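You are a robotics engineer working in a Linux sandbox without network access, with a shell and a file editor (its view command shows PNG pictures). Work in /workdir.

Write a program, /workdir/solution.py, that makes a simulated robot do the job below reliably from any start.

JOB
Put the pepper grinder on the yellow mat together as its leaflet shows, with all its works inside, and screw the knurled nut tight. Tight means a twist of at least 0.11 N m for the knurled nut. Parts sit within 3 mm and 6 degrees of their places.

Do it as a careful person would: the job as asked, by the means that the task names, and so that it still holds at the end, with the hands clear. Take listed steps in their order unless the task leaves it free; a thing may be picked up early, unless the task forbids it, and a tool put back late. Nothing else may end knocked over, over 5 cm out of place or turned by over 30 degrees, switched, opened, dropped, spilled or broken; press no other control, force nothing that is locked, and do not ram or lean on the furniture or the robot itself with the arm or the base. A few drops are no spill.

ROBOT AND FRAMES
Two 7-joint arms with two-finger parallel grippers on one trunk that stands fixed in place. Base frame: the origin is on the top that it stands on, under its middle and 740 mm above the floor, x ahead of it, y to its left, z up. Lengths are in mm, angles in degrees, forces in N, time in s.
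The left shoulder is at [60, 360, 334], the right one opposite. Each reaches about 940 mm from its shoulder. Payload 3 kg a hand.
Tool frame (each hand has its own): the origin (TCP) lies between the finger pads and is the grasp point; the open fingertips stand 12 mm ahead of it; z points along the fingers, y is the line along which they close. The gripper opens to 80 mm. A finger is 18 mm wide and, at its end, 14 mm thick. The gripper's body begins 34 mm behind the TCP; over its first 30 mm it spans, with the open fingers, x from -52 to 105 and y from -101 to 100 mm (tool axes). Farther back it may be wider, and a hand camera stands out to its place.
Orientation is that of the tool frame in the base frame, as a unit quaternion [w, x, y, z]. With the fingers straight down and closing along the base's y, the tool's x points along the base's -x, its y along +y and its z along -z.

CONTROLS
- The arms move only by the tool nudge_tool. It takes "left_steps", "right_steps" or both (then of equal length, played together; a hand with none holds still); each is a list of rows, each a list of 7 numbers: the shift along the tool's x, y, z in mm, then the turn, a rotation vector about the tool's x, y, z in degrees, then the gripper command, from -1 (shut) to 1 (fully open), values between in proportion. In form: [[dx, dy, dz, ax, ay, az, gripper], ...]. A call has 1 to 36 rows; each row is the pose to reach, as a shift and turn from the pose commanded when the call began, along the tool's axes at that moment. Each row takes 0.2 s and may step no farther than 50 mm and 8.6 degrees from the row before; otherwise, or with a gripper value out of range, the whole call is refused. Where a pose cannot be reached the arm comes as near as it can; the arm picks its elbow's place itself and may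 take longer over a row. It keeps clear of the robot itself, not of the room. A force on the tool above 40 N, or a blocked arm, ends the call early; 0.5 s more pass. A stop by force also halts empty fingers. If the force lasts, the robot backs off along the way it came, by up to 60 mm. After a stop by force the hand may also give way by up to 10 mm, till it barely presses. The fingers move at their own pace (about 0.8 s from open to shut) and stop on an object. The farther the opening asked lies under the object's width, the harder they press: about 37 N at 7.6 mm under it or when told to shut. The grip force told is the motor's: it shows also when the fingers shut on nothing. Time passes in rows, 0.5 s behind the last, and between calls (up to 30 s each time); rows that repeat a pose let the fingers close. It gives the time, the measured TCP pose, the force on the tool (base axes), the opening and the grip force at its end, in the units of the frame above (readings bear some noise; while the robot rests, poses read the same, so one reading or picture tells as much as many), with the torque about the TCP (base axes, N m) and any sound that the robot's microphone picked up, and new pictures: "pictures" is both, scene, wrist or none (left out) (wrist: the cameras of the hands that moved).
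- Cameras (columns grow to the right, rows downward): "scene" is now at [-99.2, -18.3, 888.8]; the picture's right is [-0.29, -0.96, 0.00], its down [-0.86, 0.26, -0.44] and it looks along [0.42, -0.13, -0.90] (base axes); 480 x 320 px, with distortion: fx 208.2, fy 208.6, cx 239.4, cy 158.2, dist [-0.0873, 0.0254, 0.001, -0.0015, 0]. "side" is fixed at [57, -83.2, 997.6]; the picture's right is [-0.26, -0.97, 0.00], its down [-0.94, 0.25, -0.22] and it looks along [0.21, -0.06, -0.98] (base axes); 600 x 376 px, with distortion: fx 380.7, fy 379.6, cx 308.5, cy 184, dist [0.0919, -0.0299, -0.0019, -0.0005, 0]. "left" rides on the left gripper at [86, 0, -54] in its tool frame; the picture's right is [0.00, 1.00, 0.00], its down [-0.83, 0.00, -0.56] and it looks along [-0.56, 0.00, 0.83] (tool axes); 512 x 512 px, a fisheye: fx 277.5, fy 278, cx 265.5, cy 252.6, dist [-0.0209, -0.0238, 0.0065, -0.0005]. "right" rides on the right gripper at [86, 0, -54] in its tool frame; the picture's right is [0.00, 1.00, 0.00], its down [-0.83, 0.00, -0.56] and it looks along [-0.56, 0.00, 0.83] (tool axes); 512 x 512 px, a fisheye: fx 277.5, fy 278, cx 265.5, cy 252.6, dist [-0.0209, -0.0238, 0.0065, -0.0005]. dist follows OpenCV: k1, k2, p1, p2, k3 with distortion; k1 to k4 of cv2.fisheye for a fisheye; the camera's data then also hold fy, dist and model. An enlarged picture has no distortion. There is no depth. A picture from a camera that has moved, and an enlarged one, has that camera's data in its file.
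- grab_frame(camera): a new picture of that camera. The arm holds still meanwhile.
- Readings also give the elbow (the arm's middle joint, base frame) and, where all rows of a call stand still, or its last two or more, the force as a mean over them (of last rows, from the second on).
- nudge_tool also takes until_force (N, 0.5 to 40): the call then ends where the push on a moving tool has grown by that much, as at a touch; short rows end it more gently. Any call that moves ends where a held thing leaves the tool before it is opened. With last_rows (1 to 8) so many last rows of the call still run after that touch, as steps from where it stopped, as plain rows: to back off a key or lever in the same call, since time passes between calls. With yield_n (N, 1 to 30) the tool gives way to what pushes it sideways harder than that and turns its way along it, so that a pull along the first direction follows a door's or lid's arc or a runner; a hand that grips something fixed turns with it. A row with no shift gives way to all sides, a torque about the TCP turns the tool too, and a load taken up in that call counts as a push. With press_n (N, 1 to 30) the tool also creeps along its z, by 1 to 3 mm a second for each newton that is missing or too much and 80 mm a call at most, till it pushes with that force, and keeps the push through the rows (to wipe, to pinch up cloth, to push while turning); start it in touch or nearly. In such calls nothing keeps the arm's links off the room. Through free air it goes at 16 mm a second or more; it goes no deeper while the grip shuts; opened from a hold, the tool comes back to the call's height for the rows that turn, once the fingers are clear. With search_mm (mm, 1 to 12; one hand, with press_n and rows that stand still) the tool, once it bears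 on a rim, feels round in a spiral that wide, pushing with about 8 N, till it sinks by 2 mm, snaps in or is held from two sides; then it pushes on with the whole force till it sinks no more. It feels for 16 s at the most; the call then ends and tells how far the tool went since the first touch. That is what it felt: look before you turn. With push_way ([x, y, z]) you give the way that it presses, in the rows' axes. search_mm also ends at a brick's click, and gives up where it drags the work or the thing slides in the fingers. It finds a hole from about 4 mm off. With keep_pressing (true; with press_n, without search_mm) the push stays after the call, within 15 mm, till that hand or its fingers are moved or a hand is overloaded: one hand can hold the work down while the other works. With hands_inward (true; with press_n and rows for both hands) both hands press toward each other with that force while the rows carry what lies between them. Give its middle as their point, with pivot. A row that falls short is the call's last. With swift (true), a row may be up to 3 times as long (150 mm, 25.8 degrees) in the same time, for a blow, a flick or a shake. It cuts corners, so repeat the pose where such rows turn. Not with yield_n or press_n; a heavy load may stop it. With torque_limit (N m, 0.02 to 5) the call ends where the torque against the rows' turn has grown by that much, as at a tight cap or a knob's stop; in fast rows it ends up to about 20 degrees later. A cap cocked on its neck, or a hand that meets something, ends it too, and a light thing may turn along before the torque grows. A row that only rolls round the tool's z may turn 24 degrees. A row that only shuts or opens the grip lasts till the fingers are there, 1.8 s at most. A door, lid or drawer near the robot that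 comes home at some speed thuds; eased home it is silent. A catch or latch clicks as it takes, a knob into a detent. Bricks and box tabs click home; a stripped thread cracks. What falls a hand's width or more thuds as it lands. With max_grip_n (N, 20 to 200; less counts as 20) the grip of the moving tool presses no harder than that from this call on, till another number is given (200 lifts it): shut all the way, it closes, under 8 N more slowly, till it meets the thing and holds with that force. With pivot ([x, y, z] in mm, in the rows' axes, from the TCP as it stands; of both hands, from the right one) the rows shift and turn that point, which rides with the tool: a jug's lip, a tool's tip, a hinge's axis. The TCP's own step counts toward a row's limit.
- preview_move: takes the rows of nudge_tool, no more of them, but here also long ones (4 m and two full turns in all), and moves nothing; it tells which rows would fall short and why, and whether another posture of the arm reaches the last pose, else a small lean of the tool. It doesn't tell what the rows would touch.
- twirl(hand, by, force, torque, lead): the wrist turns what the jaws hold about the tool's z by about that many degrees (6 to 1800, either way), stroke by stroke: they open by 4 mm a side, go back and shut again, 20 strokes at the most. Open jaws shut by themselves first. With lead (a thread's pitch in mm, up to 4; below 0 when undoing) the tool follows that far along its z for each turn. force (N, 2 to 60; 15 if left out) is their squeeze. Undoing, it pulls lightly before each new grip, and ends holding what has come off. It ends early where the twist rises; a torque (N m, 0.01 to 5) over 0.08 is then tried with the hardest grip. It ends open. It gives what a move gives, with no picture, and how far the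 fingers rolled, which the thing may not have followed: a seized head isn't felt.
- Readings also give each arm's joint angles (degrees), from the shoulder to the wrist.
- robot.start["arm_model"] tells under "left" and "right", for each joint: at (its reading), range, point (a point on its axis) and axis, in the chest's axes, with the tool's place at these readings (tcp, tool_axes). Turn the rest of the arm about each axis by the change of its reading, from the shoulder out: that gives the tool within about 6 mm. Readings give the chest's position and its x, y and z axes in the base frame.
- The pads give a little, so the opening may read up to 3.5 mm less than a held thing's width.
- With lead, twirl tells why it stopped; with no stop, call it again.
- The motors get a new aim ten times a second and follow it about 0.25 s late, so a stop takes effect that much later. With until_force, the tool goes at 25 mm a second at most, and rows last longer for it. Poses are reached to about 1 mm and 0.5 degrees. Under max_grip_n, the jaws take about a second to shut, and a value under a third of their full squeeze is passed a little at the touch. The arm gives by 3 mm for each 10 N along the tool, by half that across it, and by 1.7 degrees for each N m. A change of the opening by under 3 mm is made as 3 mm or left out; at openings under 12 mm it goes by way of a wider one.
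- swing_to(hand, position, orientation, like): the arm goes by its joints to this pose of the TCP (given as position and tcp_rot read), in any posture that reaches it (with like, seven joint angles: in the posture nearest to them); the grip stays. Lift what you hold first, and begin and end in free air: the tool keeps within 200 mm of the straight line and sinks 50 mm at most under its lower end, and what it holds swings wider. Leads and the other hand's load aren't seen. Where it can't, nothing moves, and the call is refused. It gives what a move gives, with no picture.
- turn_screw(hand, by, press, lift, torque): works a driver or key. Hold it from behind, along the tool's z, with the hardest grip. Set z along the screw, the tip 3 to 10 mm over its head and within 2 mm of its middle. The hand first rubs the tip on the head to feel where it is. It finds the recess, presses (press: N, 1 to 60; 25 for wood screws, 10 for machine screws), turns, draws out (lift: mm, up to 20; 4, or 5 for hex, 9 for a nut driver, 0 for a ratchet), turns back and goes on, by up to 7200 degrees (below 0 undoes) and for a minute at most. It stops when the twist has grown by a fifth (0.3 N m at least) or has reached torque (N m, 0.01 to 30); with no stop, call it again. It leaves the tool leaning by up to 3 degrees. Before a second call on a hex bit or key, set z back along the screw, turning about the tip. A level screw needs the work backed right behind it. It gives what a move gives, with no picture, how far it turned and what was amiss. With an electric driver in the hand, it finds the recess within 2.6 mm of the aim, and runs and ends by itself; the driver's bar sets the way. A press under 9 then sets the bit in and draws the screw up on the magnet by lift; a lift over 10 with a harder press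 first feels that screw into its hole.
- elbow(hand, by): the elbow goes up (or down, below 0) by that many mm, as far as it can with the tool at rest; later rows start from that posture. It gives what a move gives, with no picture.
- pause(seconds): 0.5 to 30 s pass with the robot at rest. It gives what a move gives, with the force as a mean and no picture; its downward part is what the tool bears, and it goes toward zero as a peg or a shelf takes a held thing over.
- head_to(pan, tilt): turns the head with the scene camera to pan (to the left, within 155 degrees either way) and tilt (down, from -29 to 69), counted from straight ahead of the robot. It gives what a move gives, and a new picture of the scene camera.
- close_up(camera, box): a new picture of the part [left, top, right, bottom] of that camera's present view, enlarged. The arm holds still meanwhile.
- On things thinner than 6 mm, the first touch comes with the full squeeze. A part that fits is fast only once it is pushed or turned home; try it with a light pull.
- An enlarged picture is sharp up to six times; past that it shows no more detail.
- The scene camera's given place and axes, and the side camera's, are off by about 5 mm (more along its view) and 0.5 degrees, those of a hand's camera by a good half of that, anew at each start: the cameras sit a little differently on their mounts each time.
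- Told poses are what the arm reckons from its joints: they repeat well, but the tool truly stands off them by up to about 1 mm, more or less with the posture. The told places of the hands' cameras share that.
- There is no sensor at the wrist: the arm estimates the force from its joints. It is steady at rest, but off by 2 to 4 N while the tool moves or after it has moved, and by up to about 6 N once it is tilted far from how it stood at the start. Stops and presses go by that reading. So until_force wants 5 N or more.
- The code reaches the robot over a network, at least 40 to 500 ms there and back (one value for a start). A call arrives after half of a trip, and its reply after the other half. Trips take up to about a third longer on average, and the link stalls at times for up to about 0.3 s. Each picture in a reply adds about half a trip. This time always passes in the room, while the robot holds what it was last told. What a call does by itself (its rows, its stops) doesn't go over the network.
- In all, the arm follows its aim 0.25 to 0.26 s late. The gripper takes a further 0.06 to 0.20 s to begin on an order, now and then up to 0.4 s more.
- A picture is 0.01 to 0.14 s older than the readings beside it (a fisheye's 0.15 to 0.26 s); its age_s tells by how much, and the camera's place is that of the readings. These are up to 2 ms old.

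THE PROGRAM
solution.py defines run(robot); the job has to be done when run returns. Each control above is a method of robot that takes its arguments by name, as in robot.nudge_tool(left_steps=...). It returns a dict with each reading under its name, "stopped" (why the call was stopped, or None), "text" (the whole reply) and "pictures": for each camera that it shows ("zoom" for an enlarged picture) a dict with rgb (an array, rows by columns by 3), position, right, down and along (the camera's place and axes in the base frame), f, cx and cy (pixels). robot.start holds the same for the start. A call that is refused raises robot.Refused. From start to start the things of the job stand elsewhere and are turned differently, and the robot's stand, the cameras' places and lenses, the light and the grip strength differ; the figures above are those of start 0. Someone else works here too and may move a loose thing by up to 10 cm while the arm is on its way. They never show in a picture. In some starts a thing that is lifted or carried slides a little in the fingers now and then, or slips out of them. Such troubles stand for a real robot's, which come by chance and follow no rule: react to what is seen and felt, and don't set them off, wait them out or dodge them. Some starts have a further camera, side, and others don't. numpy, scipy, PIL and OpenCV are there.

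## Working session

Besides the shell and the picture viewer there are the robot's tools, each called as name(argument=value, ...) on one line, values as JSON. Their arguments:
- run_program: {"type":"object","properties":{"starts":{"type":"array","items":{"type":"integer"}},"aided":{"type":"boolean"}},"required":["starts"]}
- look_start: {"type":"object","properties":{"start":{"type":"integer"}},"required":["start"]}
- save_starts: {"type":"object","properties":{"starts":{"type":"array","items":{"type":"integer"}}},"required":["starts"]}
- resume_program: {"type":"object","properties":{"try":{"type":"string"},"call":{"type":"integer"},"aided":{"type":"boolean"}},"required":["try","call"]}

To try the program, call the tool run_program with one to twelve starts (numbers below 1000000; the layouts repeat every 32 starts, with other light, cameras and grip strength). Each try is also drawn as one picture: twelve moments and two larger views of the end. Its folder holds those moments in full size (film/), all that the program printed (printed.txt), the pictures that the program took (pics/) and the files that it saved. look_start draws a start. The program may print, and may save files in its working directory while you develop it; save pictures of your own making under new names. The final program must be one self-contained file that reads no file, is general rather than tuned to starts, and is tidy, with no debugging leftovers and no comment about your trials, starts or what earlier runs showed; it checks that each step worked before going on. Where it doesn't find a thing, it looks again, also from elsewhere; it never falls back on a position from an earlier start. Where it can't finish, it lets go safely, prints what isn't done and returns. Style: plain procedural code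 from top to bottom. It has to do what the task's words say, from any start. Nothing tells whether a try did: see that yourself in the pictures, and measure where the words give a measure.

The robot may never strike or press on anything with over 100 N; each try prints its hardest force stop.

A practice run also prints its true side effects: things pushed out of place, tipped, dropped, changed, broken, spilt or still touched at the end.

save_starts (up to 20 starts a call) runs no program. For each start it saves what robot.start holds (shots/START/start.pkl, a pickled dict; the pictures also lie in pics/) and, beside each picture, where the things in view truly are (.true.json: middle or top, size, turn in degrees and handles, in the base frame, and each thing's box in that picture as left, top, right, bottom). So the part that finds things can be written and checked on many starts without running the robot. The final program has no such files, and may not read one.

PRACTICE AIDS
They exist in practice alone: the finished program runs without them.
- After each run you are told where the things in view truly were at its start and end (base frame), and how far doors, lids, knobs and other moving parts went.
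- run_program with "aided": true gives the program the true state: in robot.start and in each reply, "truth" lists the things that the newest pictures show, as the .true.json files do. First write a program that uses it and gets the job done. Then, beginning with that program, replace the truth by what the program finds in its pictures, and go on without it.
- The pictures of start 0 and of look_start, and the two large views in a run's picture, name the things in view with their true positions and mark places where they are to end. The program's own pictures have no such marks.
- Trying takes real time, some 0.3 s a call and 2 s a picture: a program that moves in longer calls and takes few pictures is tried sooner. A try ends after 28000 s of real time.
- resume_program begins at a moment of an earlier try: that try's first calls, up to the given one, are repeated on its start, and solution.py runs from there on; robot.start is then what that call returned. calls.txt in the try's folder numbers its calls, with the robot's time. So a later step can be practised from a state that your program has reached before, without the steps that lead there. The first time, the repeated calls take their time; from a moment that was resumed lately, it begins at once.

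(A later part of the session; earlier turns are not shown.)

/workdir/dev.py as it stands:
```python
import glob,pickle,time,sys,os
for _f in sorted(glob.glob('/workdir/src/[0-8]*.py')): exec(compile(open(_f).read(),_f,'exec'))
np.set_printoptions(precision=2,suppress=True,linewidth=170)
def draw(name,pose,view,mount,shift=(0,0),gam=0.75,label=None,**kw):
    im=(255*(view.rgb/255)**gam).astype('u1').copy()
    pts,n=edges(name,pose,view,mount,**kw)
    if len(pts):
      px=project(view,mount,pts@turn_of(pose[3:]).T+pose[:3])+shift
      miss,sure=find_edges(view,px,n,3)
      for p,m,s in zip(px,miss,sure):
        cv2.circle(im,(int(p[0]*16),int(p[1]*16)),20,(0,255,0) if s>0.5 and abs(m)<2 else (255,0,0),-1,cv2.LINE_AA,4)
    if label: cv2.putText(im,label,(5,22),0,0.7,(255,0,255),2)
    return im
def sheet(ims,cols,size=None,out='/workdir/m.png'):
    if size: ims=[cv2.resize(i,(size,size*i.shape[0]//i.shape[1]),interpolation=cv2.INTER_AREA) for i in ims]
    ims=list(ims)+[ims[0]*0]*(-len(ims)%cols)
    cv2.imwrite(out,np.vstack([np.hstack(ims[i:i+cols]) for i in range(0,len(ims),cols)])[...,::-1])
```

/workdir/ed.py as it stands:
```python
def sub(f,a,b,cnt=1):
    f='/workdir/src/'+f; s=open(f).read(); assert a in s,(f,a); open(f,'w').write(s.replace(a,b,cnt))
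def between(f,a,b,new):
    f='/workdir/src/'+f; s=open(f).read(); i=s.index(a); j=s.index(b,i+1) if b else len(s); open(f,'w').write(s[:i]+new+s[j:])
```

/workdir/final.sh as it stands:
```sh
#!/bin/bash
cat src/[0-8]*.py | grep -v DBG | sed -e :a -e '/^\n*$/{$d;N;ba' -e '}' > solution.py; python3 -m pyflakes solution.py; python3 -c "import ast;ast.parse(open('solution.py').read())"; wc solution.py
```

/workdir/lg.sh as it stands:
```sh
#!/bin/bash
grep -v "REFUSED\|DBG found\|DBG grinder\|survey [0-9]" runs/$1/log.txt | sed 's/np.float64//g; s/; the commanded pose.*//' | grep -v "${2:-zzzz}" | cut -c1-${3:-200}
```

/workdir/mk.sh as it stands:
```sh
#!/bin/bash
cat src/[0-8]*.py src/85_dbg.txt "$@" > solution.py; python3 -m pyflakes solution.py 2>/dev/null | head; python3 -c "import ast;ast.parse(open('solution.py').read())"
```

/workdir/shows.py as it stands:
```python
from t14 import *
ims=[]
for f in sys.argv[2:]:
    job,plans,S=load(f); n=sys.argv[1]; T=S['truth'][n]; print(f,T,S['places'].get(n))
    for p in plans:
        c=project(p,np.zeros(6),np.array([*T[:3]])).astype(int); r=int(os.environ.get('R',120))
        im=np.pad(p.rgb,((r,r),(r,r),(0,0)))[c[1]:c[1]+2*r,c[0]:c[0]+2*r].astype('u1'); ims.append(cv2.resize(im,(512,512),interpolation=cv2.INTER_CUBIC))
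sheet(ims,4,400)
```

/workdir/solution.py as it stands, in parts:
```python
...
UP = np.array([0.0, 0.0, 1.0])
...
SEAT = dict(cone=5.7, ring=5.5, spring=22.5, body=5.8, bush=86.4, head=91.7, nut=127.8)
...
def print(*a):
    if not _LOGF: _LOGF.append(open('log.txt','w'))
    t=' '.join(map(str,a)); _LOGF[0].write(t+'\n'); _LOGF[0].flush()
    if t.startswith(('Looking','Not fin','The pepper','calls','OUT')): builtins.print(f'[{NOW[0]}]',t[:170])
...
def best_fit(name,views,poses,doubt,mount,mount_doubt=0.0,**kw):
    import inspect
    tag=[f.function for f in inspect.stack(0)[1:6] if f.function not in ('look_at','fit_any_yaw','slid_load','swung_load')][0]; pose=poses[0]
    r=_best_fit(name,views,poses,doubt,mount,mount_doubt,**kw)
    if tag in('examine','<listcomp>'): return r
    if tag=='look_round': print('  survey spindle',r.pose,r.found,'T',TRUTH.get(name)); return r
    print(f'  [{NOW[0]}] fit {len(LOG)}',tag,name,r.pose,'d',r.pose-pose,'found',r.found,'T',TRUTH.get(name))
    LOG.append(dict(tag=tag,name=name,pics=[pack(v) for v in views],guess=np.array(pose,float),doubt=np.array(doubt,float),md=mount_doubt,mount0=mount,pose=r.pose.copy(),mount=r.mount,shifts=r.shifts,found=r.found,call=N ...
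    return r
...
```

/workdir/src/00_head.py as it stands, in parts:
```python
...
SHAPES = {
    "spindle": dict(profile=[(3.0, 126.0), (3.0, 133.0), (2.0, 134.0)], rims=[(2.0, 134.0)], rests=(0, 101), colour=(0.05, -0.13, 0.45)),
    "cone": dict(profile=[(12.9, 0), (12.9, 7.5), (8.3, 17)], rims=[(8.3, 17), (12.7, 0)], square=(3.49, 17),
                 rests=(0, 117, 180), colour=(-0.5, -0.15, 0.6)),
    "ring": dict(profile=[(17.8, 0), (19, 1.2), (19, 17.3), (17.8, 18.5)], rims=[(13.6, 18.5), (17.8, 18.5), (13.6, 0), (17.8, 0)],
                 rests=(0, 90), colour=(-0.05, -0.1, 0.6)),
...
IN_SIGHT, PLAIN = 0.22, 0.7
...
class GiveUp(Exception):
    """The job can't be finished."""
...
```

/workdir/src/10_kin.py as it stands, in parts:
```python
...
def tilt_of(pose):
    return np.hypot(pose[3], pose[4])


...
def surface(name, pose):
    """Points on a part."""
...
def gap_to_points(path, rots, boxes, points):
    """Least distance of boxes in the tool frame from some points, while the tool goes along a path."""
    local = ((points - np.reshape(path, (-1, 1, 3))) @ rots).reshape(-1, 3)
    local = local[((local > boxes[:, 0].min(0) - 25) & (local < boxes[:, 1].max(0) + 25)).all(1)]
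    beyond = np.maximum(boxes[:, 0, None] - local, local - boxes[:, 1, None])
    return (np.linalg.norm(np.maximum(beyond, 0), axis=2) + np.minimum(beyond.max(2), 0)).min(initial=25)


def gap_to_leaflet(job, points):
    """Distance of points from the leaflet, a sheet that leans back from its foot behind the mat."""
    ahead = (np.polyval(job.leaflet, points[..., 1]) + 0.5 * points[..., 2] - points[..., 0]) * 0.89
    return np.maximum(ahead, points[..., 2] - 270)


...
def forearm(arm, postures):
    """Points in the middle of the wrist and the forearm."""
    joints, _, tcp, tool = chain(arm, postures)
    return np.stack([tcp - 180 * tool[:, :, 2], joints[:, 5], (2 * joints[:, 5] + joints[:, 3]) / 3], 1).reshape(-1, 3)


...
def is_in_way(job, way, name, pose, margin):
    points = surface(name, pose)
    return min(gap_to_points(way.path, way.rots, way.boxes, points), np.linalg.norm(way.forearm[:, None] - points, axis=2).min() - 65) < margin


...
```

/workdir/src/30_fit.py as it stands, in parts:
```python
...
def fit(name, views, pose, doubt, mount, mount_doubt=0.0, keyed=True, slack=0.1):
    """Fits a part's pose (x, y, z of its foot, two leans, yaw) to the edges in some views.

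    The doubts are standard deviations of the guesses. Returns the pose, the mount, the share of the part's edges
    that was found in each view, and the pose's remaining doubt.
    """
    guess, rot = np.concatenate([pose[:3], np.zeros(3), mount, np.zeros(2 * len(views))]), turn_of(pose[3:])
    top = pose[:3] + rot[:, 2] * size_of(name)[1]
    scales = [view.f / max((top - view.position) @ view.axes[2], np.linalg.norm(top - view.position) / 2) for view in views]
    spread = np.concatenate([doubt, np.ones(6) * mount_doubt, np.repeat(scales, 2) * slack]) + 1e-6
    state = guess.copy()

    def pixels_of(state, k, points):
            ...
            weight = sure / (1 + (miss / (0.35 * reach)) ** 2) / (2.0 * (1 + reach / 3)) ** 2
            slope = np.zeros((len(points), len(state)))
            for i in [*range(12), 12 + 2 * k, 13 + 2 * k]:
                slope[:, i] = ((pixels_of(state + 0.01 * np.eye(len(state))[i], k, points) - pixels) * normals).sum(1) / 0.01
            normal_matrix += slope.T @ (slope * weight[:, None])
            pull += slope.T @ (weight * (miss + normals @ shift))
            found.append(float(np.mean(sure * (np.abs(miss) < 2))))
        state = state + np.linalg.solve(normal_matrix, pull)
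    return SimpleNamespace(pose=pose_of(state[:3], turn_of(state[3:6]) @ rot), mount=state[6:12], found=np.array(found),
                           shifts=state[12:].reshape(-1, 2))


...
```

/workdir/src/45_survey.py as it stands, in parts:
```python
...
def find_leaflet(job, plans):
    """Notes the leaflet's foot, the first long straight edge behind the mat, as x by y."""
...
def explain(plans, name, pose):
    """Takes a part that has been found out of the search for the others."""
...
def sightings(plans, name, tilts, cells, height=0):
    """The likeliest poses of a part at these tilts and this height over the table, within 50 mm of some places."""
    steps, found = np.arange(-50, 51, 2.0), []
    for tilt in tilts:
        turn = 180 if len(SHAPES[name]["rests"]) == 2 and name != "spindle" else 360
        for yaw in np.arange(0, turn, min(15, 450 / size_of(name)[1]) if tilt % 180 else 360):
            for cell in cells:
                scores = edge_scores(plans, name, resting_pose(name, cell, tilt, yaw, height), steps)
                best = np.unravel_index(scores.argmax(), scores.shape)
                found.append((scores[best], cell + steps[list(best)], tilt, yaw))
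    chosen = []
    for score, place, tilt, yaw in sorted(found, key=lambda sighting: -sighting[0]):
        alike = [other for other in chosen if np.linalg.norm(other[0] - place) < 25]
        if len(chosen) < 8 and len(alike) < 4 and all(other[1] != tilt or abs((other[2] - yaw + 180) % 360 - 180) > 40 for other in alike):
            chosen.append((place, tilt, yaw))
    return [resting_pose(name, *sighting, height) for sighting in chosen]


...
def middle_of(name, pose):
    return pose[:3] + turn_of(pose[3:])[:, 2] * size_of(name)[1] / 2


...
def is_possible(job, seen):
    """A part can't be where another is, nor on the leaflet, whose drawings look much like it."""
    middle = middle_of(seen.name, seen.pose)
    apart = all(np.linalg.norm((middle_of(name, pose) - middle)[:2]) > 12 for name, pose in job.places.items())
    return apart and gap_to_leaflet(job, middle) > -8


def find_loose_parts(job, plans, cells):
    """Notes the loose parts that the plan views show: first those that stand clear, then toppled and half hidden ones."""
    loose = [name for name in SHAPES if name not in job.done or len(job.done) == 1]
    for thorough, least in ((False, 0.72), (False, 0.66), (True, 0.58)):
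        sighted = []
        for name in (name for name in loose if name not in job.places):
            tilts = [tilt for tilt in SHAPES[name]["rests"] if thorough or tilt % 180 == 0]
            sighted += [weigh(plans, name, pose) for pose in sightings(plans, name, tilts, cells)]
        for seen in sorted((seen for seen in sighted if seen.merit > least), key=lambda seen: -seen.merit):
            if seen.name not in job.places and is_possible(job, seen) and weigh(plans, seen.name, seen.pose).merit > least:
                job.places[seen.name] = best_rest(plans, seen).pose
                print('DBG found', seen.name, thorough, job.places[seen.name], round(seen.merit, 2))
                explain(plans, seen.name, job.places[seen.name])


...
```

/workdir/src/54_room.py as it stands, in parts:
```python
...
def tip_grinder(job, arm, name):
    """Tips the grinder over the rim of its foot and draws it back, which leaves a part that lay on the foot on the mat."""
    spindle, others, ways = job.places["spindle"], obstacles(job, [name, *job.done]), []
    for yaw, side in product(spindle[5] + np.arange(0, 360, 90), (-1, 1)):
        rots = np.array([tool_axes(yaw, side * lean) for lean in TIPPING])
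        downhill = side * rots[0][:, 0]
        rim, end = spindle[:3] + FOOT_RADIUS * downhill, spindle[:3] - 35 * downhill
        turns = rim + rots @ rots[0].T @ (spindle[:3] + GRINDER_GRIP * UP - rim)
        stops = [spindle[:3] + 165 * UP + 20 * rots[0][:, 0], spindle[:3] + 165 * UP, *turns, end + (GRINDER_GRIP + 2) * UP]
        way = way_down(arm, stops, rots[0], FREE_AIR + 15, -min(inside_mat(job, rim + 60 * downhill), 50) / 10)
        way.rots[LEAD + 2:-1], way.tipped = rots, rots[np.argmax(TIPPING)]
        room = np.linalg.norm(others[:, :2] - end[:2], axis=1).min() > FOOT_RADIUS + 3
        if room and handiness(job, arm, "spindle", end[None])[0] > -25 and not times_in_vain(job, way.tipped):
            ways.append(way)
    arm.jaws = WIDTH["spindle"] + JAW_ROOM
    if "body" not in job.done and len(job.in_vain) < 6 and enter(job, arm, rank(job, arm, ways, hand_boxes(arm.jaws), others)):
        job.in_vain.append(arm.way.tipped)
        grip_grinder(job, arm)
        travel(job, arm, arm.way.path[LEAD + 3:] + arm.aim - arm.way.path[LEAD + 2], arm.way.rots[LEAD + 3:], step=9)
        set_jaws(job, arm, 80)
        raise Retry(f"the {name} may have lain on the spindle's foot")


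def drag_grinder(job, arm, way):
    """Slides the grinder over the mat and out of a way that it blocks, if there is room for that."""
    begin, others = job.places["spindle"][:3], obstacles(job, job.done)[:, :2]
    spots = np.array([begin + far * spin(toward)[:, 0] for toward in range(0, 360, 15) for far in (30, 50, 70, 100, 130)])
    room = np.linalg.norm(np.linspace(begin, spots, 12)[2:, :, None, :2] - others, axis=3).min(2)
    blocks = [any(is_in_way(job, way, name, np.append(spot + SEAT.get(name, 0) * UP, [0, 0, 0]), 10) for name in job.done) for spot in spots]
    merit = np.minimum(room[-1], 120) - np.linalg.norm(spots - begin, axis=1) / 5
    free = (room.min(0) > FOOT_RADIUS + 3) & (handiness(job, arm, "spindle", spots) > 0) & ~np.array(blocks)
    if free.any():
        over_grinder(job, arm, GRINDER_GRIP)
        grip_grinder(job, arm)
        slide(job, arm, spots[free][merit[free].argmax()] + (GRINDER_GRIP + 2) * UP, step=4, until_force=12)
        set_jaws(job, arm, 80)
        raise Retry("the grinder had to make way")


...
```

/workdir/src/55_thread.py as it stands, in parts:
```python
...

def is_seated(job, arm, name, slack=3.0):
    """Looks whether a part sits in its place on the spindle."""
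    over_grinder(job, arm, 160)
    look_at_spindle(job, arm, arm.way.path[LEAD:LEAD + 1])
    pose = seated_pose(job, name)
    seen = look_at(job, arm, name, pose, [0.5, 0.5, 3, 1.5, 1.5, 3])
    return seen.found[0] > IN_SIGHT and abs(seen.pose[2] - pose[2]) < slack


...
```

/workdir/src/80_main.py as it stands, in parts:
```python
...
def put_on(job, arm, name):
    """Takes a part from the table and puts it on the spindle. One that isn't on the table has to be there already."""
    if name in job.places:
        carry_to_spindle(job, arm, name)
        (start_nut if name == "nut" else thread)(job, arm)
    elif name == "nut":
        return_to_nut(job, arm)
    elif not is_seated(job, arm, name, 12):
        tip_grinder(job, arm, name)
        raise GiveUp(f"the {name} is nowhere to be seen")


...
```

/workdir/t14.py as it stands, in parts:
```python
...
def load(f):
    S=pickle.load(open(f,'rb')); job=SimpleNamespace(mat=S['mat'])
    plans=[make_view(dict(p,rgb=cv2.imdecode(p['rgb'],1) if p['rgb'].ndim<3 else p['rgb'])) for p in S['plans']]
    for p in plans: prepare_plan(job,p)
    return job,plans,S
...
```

```bash
cd /workdir && R=100 python3 shows.py cone runs/055_start0/survey2.pkl runs/055_start0/survey3.pkl; cat t25.py; python3 t25.py | tail -40
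```

```text
runs/055_start0/survey2.pkl [ 351. -214.   13.  113.   90.] None
runs/055_start0/survey3.pkl [ 351. -214.   13.  113.   90.] None
from dev import *
import re
rows=[]
for f in sorted(glob.glob('runs/03[3-9]*/log.txt')+glob.glob('runs/0[4-9]*/log.txt')):
    L=open(f).read().split('\n'); pend=None
    for l in L:
        m=re.search(r'the (\w+) slipped out',l)
        if m: pend=m.group(1)
        m=re.search(r'survey (\d+) cpu',l)
        if m and pend:
            try: S=pickle.load(open(f[:-7]+f'survey{m.group(1)}.pkl','rb'))
            except Exception as e: pend=None; continue
            T=S['truth'].get(pend); mat=S['mat']
            print(f[5:-8].ljust(12),pend.ljust(8),'tilt %3d'%T[4],'z %4d'%T[2],'inside %4.0f'%cv2.pointPolygonTest(mat,tuple(map(float,T[:2])),True),'rel',(T[:2]-mat.mean(0)).round(),'to spindle %.0f'%np.linalg.norm(T[:2]-S['truth']['spindle'][:2]),'mat',np.ptp(mat,axis=0).round()); pend=None
033_start0   body     tilt  92 z   26 inside  124 rel [-14.  90.] to spindle 192 mat [296. 428.]
033_start0   body     tilt   0 z   43 inside   63 rel [ 68. 151.] to spindle 230 mat [296. 428.]
033_start0   body     tilt   0 z   43 inside   63 rel [ 69. 151.] to spindle 230 mat [296. 428.]
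033_start4   cone     tilt   0 z    9 inside   71 rel [ 77. -87.] to spindle 58 mat [296. 424.]
033_start4   nut      tilt   0 z    9 inside   80 rel [ 31. 132.] to spindle 170 mat [296. 424.]
037_start0   body     tilt  92 z   26 inside   17 rel [129. 102.] to spindle 187 mat [292. 424.]
037_start13  ring     tilt   0 z    9 inside   94 rel [52. 12.] to spindle 143 mat [292. 424.]
037_start13  head     tilt   0 z   18 inside   71 rel [-75.  18.] to spindle 195 mat [292. 424.]
037_start13  head     tilt   0 z   18 inside   70 rel [-76.  22.] to spindle 193 mat [292. 424.]
037_start13  nut      tilt 180 z    9 inside   62 rel [ 84. -93.] to spindle 249 mat [292. 424.]
037_start13  nut      tilt 143 z   10 inside   85 rel [  61. -118.] to spindle 273 mat [292. 424.]
037_start13  nut      tilt 180 z    9 inside   73 rel [ 73. -85.] to spindle 240 mat [292. 424.]
037_start2   spindle  tilt 101 z   15 inside   27 rel [-121.  -74.] to spindle 0 mat [296. 432.]
039_start0   spindle  tilt 101 z   15 inside   85 rel [-37. 127.] to spindle 0 mat [292. 424.]
039_start2   ring     tilt   0 z    9 inside   50 rel [  43. -168.] to spindle 313 mat [300. 436.]
042_start0   body     tilt  92 z   26 inside   82 rel [66. 41.] to spindle 115 mat [296. 424.]
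043_start2   nut      tilt 140 z   11 inside   91 rel [ 13. 125.] to spindle 187 mat [300. 432.]
045_start13  nut      tilt  90 z   11 inside   75 rel [  71. -102.] to spindle 255 mat [292. 428.]
045_start13  nut      tilt 180 z    9 inside  -19 rel [ 165. -172.] to spindle 340 mat [292. 428.]
047_start2   cone     tilt 116 z   11 inside   72 rel [ 78. -20.] to spindle 164 mat [300. 428.]
047_start2   cone     tilt 117 z   11 inside   75 rel [ 75. -19.] to spindle 163 mat [300. 428.]
049_start10  cone     tilt   0 z    9 inside   30 rel [ 90. 182.] to spindle 101 mat [296. 424.]
049_start10  cone     tilt   0 z    9 inside   44 rel [104. 152.] to spindle 83 mat [296. 424.]
049_start5   nut      tilt   0 z    9 inside   85 rel [-54. 153.] to spindle 261 mat [300. 476.]
050_start11  spindle  tilt   0 z   67 inside   47 rel [ -89. -167.] to spindle 0 mat [300. 428.]
050_start11  body     tilt  92 z   26 inside   76 rel [ -20. -138.] to spindle 314 mat [300. 428.]
050_start32  head     tilt   0 z   18 inside  116 rel [-30.  29.] to spindle 164 mat [292. 424.]
050_start39  body     tilt  92 z   26 inside   39 rel [-109.   83.] to spindle 213 mat [296. 428.]
050_start39  nut      tilt   0 z    9 inside  132 rel [ 16. -77.] to spindle 215 mat [296. 428.]
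050_start41  cone     tilt  45 z   21 inside  104 rel [44. 44.] to spindle 20 mat [296. 428.]
050_start46  body     tilt  92 z   26 inside -124 rel [117. 336.] to spindle 332 mat [300. 424.]
```

View /workdir/m.png

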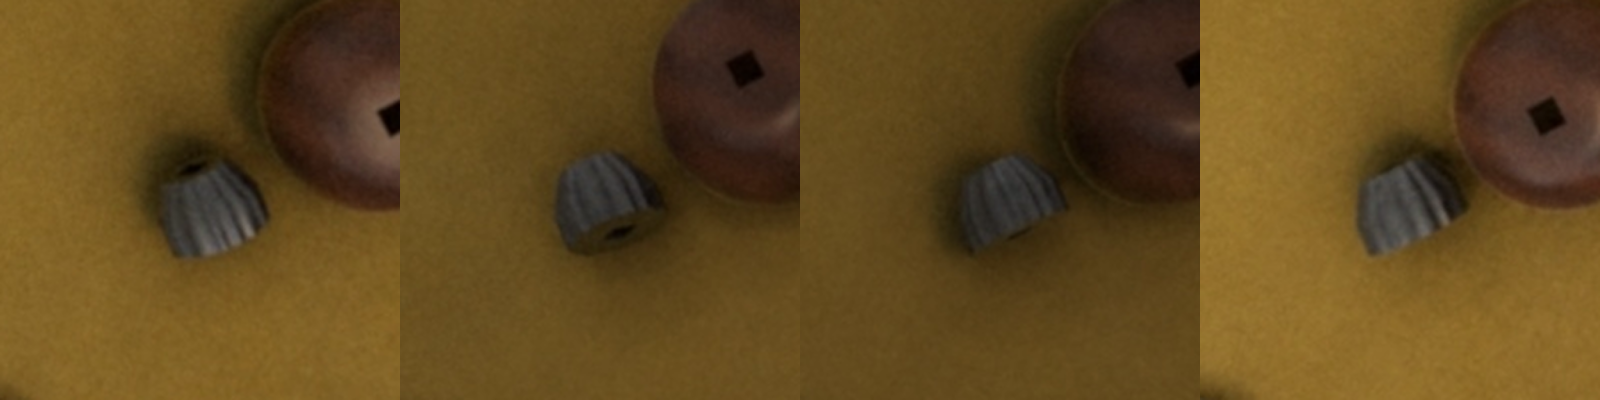

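```bash
cd /workdir && python3 - <<'E'
from ed import *
sub('00_head.py','rests=(0, 117, 180)','rests=(0, 117, 90, 180)')
between('45_survey.py','''    """Notes the loose parts that the plan views show''','''            sighted += [weigh''','''    """Notes the loose parts that the plan views show: first those that stand clear, then toppled, half hidden and leaning ones."""
    loose = [name for name in SHAPES if name not in job.done or len(job.done) == 1]
    for lie, least in (("on end", 0.72), ("on end", 0.66), ("at rest", 0.58), ("leaning", 0.62)):
        sighted = []
        for name in (name for name in loose if name not in job.places):
            rests = SHAPES[name]["rests"]
            tilts = {"on end": {0, 180} & set(rests), "at rest": rests, "leaning": range(15, max(rests), 15)}[lie]
''')
sub('45_survey.py',"print('DBG found', seen.name, thorough,","print('DBG found', seen.name, lie,")
sub('80_main.py','''    elif not is_seated(job, arm, name, 12):
        tip_grinder(job, arm, name)
        raise GiveUp(f"the {name} is nowhere to be seen")
''','''    elif not is_seated(job, arm, name, 12, 2 * IN_SIGHT):
        tip_grinder(job, arm, name)
        if not is_seated(job, arm, name, 12):
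            raise GiveUp(f"the {name} is nowhere to be seen")
''')
sub('55_thread.py','def is_seated(job, arm, name, slack=3.0):','def is_seated(job, arm, name, slack=3.0, least=IN_SIGHT):')
sub('55_thread.py','return seen.found[0] > IN_SIGHT and abs','return seen.found[0] > least and abs')
sub('54_room.py','len(job.in_vain) < 6','len(job.in_vain) < 4')
E
cat > t29.py <<'E'
from t14 import *
import dev,builtins
from multiprocessing import Pool
def one(a):
    f,hide=a
    try: job,plans,S=load(f)
    except Exception as e: return ''
    out=[]; dev.print=lambda *x: out.append(x)
    find_leaflet(job,plans); job.done=S['done']; job.places={k:v for k,v in S['places'].items() if k!=hide}; job.spindle_yaw=0
    for n,p in S['places'].items(): explain(plans,n,p)
    miss=[n for n in SHAPES if n not in job.places]
    if not miss: return ''
    cells=[job.mat.mean(0)+[x,y] for x in range(-280,221,100) for y in range(-300,301,100)]
    t0=time.process_time(); find_loose_parts(job,plans,cells)
    return f"{f[5:]} hide {hide} miss {miss} {time.process_time()-t0:.0f}s "+' '.join(f"FOUND {o[1]} {o[2]} mid {middle_of(o[1],o[3]).round()} tilt {tilt_of(o[3]):.0f} merit {o[4]} T {S['truth'].get(o[1])}" for o in out)
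if __name__=='__main__':
    fs=[(f,None) for f in sorted(glob.glob('runs/05[0-5]*/survey*.pkl'))]
    if len(sys.argv)>1:
        fs=[(f,n) for f in sorted(glob.glob('runs/0[45][09]*/survey1.pkl')) for n in list(SHAPES)[1:]]
    with Pool(os.cpu_count()) as p:
        for r in p.imap(one,fs):
            if r: print(r,flush=True)
E
nproc; OMP_NUM_THREADS=1 python3 t29.py; OMP_NUM_THREADS=1 timeout 500 python3 t29.py x > /tmp/t29.out; grep -c . /tmp/t29.out; grep FOUND /tmp/t29.out
```

```text
2
050_start41/survey2.pkl hide None miss ['cone'] 41s 
050_start41/survey3.pkl hide None miss ['cone'] 42s 
050_start41/survey4.pkl hide None miss ['cone'] 45s 
051_start41/survey1.pkl hide None miss ['cone'] 45s 
051_start41/survey2.pkl hide None miss ['cone'] 44s 
051_start41/survey3.pkl hide None miss ['cone'] 46s 
055_start0/survey2.pkl hide None miss ['cone'] 8s FOUND cone at rest mid [ 351. -213.   13.] tilt 90 merit 0.7 T [ 351. -214.   13.  113.   90.]
055_start0/survey3.pkl hide None miss ['cone'] 8s FOUND cone at rest mid [ 351. -214.   13.] tilt 90 merit 0.68 T [ 351. -214.   13.  113.   90.]
055_start0/survey4.pkl hide None miss ['cone'] 8s FOUND cone at rest mid [ 350. -213.   13.] tilt 90 merit 0.75 T [ 351. -214.   13.  113.   90.]
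055_start14/survey4.pkl hide None miss ['spring'] 11s 
055_start14/survey5.pkl hide None miss ['spring'] 12s 
055_start14/survey6.pkl hide None miss ['spring'] 11s 
055_start4/survey4.pkl hide None miss ['spring'] 11s 
055_start4/survey5.pkl hide None miss ['spring'] 11s 
055_start4/survey6.pkl hide None miss ['spring'] 11s 
Still running in the background as job /tmp/bash_jobs.1000/c4a5ea5d40ad (pid 10050).
```

```bash
cd /workdir && tail -n +16 /tmp/bash_jobs.1000/c4a5ea5d40ad/stdout; head -20 /tmp/t29.out; grep -h "DBG found" runs/0[345]*/log.txt | awk '{print $3,$4,$NF}' | sort | awk '{k=$1" "$2; if(!(k in mn)||$3<mn[k])mn[k]=$3; n[k]++} END{for(k in mn)print k,n[k],mn[k]}' | sort
```

```text
055_start4/survey6.pkl hide None miss ['spring'] 11s 
24
049_start10/survey1.pkl hide body miss ['body'] 10s FOUND body at rest mid [443.  87.  27.] tilt 92 merit 0.63 T [ 431. -253.   43.  103.    0.]
049_start11/survey1.pkl hide body miss ['body'] 8s FOUND body at rest mid [441.  -8.  27.] tilt 92 merit 0.62 T [ 362. -378.   43.   80.    0.]
040_start0/survey1.pkl hide cone miss ['cone'] 47s 
040_start0/survey1.pkl hide ring miss ['ring'] 15s 
040_start0/survey1.pkl hide spring miss ['spring'] 11s 
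040_start0/survey1.pkl hide body miss ['body'] 94s 
040_start0/survey1.pkl hide bush miss ['bush'] 12s 
040_start0/survey1.pkl hide head miss ['head'] 74s 
040_start0/survey1.pkl hide nut miss ['nut'] 49s 
049_start10/survey1.pkl hide cone miss ['cone'] 47s 
049_start10/survey1.pkl hide ring miss ['ring'] 15s 
049_start10/survey1.pkl hide spring miss ['spring'] 12s 
049_start10/survey1.pkl hide body miss ['body'] 10s FOUND body at rest mid [443.  87.  27.] tilt 92 merit 0.63 T [ 431. -253.   43.  103.    0.]
049_start10/survey1.pkl hide bush miss ['bush'] 12s 
049_start10/survey1.pkl hide head miss ['head'] 74s 
049_start10/survey1.pkl hide nut miss ['nut'] 54s 
049_start11/survey1.pkl hide cone miss ['cone'] 45s 
049_start11/survey1.pkl hide ring miss ['ring'] 14s 
049_start11/survey1.pkl hide spring miss ['spring'] 11s 
049_start11/survey1.pkl hide body miss ['body'] 8s FOUND body at rest mid [441.  -8.  27.] tilt 92 merit 0.62 T [ 362. -378.   43.   80.    0.]
049_start11/survey1.pkl hide bush miss ['bush'] 11s 
049_start11/survey1.pkl hide head miss ['head'] 70s 
body False 108 0.76
body True 14 0.81
bush False 123 0.96
cone False 75 0.69
cone True 1 0.81
head False 126 0.68
head True 2 0.83
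nut False 148 0.68
ring False 90 0.78
ring True 1 0.98
spindle False 67 0.69
spindle True 18 0.69
spring False 95 0.68
spring True 2 0.78
```

```bash
cd /workdir && python3 - <<'E'
from ed import *
sub('45_survey.py','range(15, max(rests), 15)','range(20, max(rests), 20)')
between('45_survey.py','''    """A part can't be where another is''','''def find_loose_parts''','''    """A part can't be where another is, nor on the leaflet, whose drawings look much like it.

    Among other people's things beside the mat, it has to be plain to see.
    """
    middle = middle_of(seen.name, seen.pose)
    apart = all(np.linalg.norm((middle_of(name, pose) - middle)[:2]) > 12 for name, pose in job.places.items())
    beside = abs(middle[1] - job.mat[:, 1].mean()) > np.ptp(job.mat[:, 1]) / 2 + 45
    return apart and gap_to_leaflet(job, middle) > -8 and (seen.merit > PLAIN or not beside)


''')
E
grep -h "DBG found nut\|survey [0-9]\|Looking\|examined nut\|take nut" runs/043_start2/log.txt | sed 's/np.float64//g' | cut -c1-190; echo; grep -h "DBG found nut\|Looking\|examined nut\|take nut" runs/037_start13/log.txt | cut -c1-190; grep -h "DBG found body" runs/052*/log.txt
```

```text
DBG found nut False [ 373.58 -217.85    0.29   -0.     -0.      0.07] 0.93
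  [28] survey 1 cpu 37 missing [] {'bush': [1.0, 1.0, 0, (0.0)], 'ring': [2.0, -1.0, 0, (0.0)], 'head': [-0.0, -1.0, 0, (0.0)], 'nut': [1.0, 1.0, 0, (0.0)], 'body': [2.0, 1.0, 0, (0.0)], 'co
Looking round again: the head had to be pushed aside.
DBG found nut False [ 373.96 -217.83    0.3     0.      0.     -0.02] 0.89
  [60] survey 2 cpu 35 missing [] {'bush': [1.0, 1.0, 0, (0.0)], 'ring': [3.0, -1.0, 0, (0.0)], 'cone': [1.0, -1.0, 0, (0.0)], 'body': [3.0, 1.0, 0, (0.0)], 'nut': [1.0, 1.0, 0, (0.0)], 'hea
Looking round again: the head had to be pushed aside.
DBG found nut False [ 373.28 -217.83    0.29    0.     -0.      0.1 ] 0.87
  [92] survey 3 cpu 36 missing [] {'bush': [1.0, 1.0, 0, (0.0)], 'ring': [2.0, -1.0, 0, (0.0)], 'body': [2.0, 1.0, 0, (0.0)], 'head': [0.0, -2.0, 0, (0.0)], 'cone': [1.0, -1.0, 0, (0.0)], 'n
Looking round again: the bush had to be pushed aside.
DBG found nut False [ 373.75 -217.96    0.3    -0.     -0.      0.03] 0.91
  [124] survey 4 cpu 34 missing [] {'bush': [2.0, 1.0, 0, (0.0)], 'ring': [3.0, -1.0, 0, (0.0)], 'cone': [1.0, -1.0, 0, (0.0)], 'head': [1.0, -2.0, 0, (0.0)], 'nut': [1.0, 1.0, 0, (0.0)], 'b
Looking round again: the head had to be pushed aside.
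DBG found nut False [ 373.8  -218.03    0.3     0.      0.     -0.01] 0.89
  [156] survey 5 cpu 35 missing [] {'bush': [2.0, 1.0, 0, (0.0)], 'ring': [2.0, -1.0, 0, (0.0)], 'cone': [1.0, -1.0, 0, (0.0)], 'head': [0.0, -1.0, 0, (0.0)], 'body': [3.0, 0.0, 0, (0.0)], '
Looking round again: the cone had to be pushed aside.
DBG found nut False [ 373.64 -217.97    0.29    0.     -0.      0.15] 0.89
  [190] survey 6 cpu 35 missing [] {'bush': [2.0, 1.0, 0, (0.0)], 'ring': [2.0, -2.0, 0, (0.0)], 'body': [2.0, 0.0, 0, (0.0)], 'head': [1.0, -1.0, 0, (0.0)], 'nut': [1.0, 1.0, 0, (0.0)], 'sp
Looking round again: the spindle had to be pushed aside.
DBG found nut False [ 373.72 -217.86    0.3    -0.     -0.      0.02] 0.92
  [222] survey 7 cpu 36 missing [] {'bush': [2.0, 1.0, 0, (0.0)], 'ring': [2.0, -1.0, 0, (0.0)], 'head': [0.0, -1.0, 0, (0.0)], 'nut': [1.0, 1.0, 0, (0.0)], 'body': [2.0, 1.0, 0, (0.0)], 'co
Looking round again: the spindle had to be pushed aside.
DBG found nut False [ 373.84 -217.76    0.3     0.      0.      0.  ] 0.9
  [254] survey 8 cpu 35 missing [] {'bush': [2.0, 1.0, 0, (0.0)], 'ring': [2.0, -1.0, 0, (0.0)], 'head': [0.0, -1.0, 0, (0.0)], 'nut': [1.0, 1.0, 0, (0.0)], 'body': [2.0, 1.0, 0, (0.0)], 'co
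  [258] fit 0 take nut [ 374.44 -219.56    0.34    0.      0.     -0.14] d [ 0.6  -1.8   0.04  0.    0.   -0.14] found [0.51] T [ 373. -219.    9.    7.    0.]
Looking round again: the nut slipped out of the fingers.
DBG found nut False [ 378.14 -167.48   17.49  107.76  144.18  -73.56] 0.86
  [289] survey 9 cpu 37 missing [] {'bush': [2.0, 1.0, 0, (0.0)], 'ring': [2.0, -2.0, 0, (0.0)], 'body': [2.0, 0.0, 0, (0.0)], 'head': [1.0, -1.0, 0, (0.0)], 'spring': [-1.0, 3.0, 0, (0.0)],

DBG found nut False [ 359.81 -481.88    0.3     0.     -0.      0.05] 0.91
Looking round again: the ring slipped out of the fingers.
DBG found nut False [ 359.76 -481.3     0.3     0.     -0.      0.02] 0.84
Looking round again: the head slipped out of the fingers.
DBG found nut False [ 359.66 -481.42    0.3     0.      0.     -0.  ] 0.87
Looking round again: the head slipped out of the fingers.
DBG found nut False [ 359.42 -481.67    0.3     0.      0.     -0.  ] 0.88
  [357] fit 41 take nut [ 358.6  -481.75    0.16    0.     -0.     -0.07] d [-0.82 -0.08 -0.14  0.   -0.   -0.06] found [0.58] T [ 359. -482.    9. -125.    0.]
Looking round again: the nut slipped out of the fingers.
DBG found nut False [ 435.21 -496.18   17.5  -177.13  -32.02 -159.4 ] 0.87
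  [395] fit 43 take nut [ 435.05 -497.2    16.74   65.18 -167.79   42.56] d [  -0.16   -1.01   -0.75  242.31 -135.76  201.96] found [0.49] T [ 434. -497.    9.   69.  180.]
Looking round again: the toppled nut has been turned.
DBG found nut False [ 417.3  -515.69   17.5   -34.19 -176.72  -21.81] 0.94
  [438] fit 46 take nut [ 416.9  -516.04   16.61  141.19 -111.65  102.92] d [ -0.4   -0.35  -0.89 175.38  65.07 124.73] found [0.51] T [ 417. -516.    9.  -79.  180.]
Looking round again: the toppled nut has been turned.
DBG found nut False [ 417.24 -515.32   17.5  -171.21   55.58  143.92] 0.89
  [481] fit 49 take nut [ 416.97 -515.32   16.8   179.84    7.67 -174.83] d [  -0.27   -0.     -0.7   351.04  -47.9  -318.74] found [0.57] T [ 417. -516.    9.   92.  180.]
Looking round again: the nut slipped out of the fingers.
DBG found nut False [ 415.39 -517.06   17.5  -172.65   50.9   147.17] 0.87
  [516] fit 51 take nut [ 415.33 -517.45   16.81  174.38  -44.64  151.51] d [ -0.06  -0.39  -0.69 347.03 -95.54   4.34] found [0.54] T [ 411. -522.   10.   93.  143.]
Looking round again: the toppled nut has been turned.
DBG found nut False [ 416.96 -515.61   17.5   -51.33 -172.53  -33.04] 0.95
  [559] fit 54 take nut [ 416.4  -515.74   16.93  148.07 -102.35  110.42] d [ -0.56  -0.13  -0.57 199.4   70.18 143.45] found [0.55] T [ 416. -516.    9.  -62.  180.]
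Looking round again: the nut slipped out of the fingers.
DBG found nut False [ 423.72 -488.55   17.5  -174.18   45.39  150.82] 0.9
  [597] fit 56 take nut [ 423.76 -488.91   16.79  171.22  -55.53  144.19] d [   0.04   -0.36   -0.71  345.4  -100.92   -6.63] found [0.52] T [ 423. -489.    9.  118.  180.]
Looking round again: the toppled nut has been turned.
DBG found nut False [ 416.89 -515.2    17.5  -176.87   33.43  158.59] 0.87
  [640] fit 59 take nut [ 416.64 -515.97   16.62  169.99  -59.19  142.04] d [ -0.25  -0.77  -0.88 346.86 -92.62 -16.55] found [0.52] T [ 416. -516.    9.  -64.  180.]
Looking round again: the toppled nut has been turned.
DBG found nut False [ 416.71 -515.87   17.5   -29.52 -177.56  -18.82] 0.94
  [683] fit 62 take nut [ 416.49 -515.91   16.65  137.18 -116.54   99.33] d [ -0.23  -0.04  -0.84 166.7   61.02 118.15] found [0.47] T [ 416. -516.    9.  127.  180.]
Looking round again: the toppled nut has been turned.
DBG found nut False [ 417.59 -515.46   17.5  -133.08  121.2    95.37] 0.9
  [726] fit 65 take nut [ 417.08 -515.95   16.81  164.74  -72.53  132.6 ] d [  -0.51   -0.49   -0.69  297.82 -193.73   37.23] found [0.54] T [ 417. -516.    9.  -58.  180.]
Looking round again: the toppled nut has been turned.
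DBG found body True [457.66 172.41  28.23  89.81  19.93 -77.49] 0.95
DBG found body True [458.44 172.78  28.23  89.94  19.35 -77.86] 0.91
DBG found body False [ 363.62 -174.93    0.3    -0.      0.      0.24] 0.92
```

```bash
cd /workdir && python3 - <<'E'
from ed import *
sub('30_fit.py','''Returns the pose, the mount, the share of the part's edges
    that was found in each view, and the pose's remaining doubt.''','''Returns the pose, the mount, and the share of the part's edges
    that was found in each view.''')
sub('30_fit.py','''found=np.array(found),
                           shifts=state[12:].reshape(-1, 2))''','''found=np.array(found))''')
sub('85_dbg.txt','shifts=r.shifts,','')
E
./final.sh; python3 - <<'E'
import ast,re,collections
src=open('/workdir/solution.py').read(); t=ast.parse(src)
loads=collections.Counter(n.id for n in ast.walk(t) if isinstance(n,ast.Name) and isinstance(n.ctx,ast.Load))
top=[n.name for n in t.body if isinstance(n,(ast.FunctionDef,ast.ClassDef))]+[x.id for n in t.body if isinstance(n,ast.Assign) for x in ast.walk(n) if isinstance(x,ast.Name) and isinstance(x.ctx,ast.Store)]
print('unused top',[n for n in top if not loads[n]])
import builtins
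for f in t.body:
    if isinstance(f,ast.FunctionDef):
        st={n.id for n in ast.walk(f) if isinstance(n,ast.Name) and isinstance(n.ctx,ast.Store)}|{a.arg for n in ast.walk(f) if isinstance(n,ast.arguments) for a in n.args+n.kwonlyargs+[x for x in (n.vararg,n.kwarg) if x]}|{n.name for n in ast.walk(f) if isinstance(n,(ast.FunctionDef,ast.ExceptHandler))}
        ld={n.id for n in ast.walk(f) if isinstance(n,ast.Name) and isinstance(n.ctx,ast.Load)}
        un=[x for x in st-ld if x and x!='_' and x!=f.name]; ud=[x for x in ld-st-set(top) if not hasattr(builtins,x) and x not in('np','cv2','Rot','product','SimpleNamespace')]
        if un or ud: print(f.name,'unused',un,'undefined',ud)
print(max(map(len,src.split('\n'))), [i+1 for i,l in enumerate(src.split('\n')) if len(l)>140])
E
grep -n "print(" solution.py; grep -n "^\s*#" solution.py | cut -c1-150
```

```text
 1694 11311 87178 solution.py
unused top ['run']
is_in_way unused ['job'] undefined []
sightings unused ['score'] undefined []
143 [258, 1323]
1657:            print(f"Looking round again: {trouble}.")
1679:            print(f"While clearing away: {trouble}.")
1690:        print("The pepper grinder is put together and its nut is tight.")
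1692:        print(f"Not finished: {reason}. Not fitted: {', '.join(name for name in SHAPES if name not in job.done)}.")
14:# Outlines and rims are (radius, height) pairs; "square" is half the side of a square hole and its height;
15:# "rests" are the tilts at which a part can come to rest (ring, spring and bush are the same either way up);
16:# "colour" is brightness, redness and blueness, as logarithms of their ratios to those of the yellow mat.
36:# Width at the grip, height of the fingertips over the part's foot, and height of its foot in the grinder.
39:# For gripping a lying part by its end faces: their distance, and how far above its axis to grip.
50:# How high the things beside the mat may stand, by their distance from its edge.
53:# The hand without its fingers, as boxes in the tool frame: palm, side box, camera, its bracket, wrist, knob, cable.
70:# ---------------------------------------------------------------- kinematics
168:# ---------------------------------------------------------------- keeping clear of the room
300:# ---------------------------------------------------------------- moving the arms
455:# ---------------------------------------------------------------- fitting a part to pictures
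649:# ---------------------------------------------------------------- finding the mat
737:# ---------------------------------------------------------------- looking round the table
955:# ---------------------------------------------------------------- taking and setting down
1250:# ---------------------------------------------------------------- making room
1368:# ---------------------------------------------------------------- putting the parts on the spindle
1496:# ---------------------------------------------------------------- screwing the nut down
1602:# ---------------------------------------------------------------- the job
python3.13: No module named pyflakes
```

```bash
cd /workdir && sed -i 's/is_in_way(job, /is_in_way(/' src/[0-8]*.py && python3 - <<'E'
from ed import *
sub('45_survey.py','for score, place, tilt, yaw in sorted','for _, place, tilt, yaw in sorted')
sub('10_kin.py','''    points = surface(name, pose)
    return min(gap_to_points(way.path, way.rots, way.boxes, points), np.linalg.norm(way.forearm[:, None] - points, axis=2).min() - 65) < margin''','''    points = surface(name, pose)
    from_forearm = np.linalg.norm(way.forearm[:, None] - points, axis=2).min() - 65
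    return min(gap_to_points(way.path, way.rots, way.boxes, points), from_forearm) < margin''')
sub('54_room.py','''    blocks = [any(is_in_way(way, name, np.append(spot + SEAT.get(name, 0) * UP, [0, 0, 0]), 10) for name in job.done) for spot in spots]''','''    blocks = [any(is_in_way(way, name, np.append(spot + SEAT.get(name, 0) * UP, [0, 0, 0]), 10) for name in job.done)
              for spot in spots]''')
E
sed -i 's/ python3 -m pyflakes solution.py;//' final.sh; ./final.sh; grep -n is_in_way solution.py | cut -c1-160; mkdir -p old/src_h && cp src/* old/src_h/
```

```text
 1696 11310 87200 solution.py
256:def is_in_way(way, name, pose, margin):
1223:    spots.sort(key=lambda spot: blocked_way is not None and is_in_way(blocked_way, name, np.append(spot, [0, 0, 0]), 12))
1324:    blocks = [any(is_in_way(way, name, np.append(spot + SEAT.get(name, 0) * UP, [0, 0, 0]), 10) for name in job.done)
1341:        blockers = [other for other in others if is_in_way(way, other, job.places[other], 3.5)]
```

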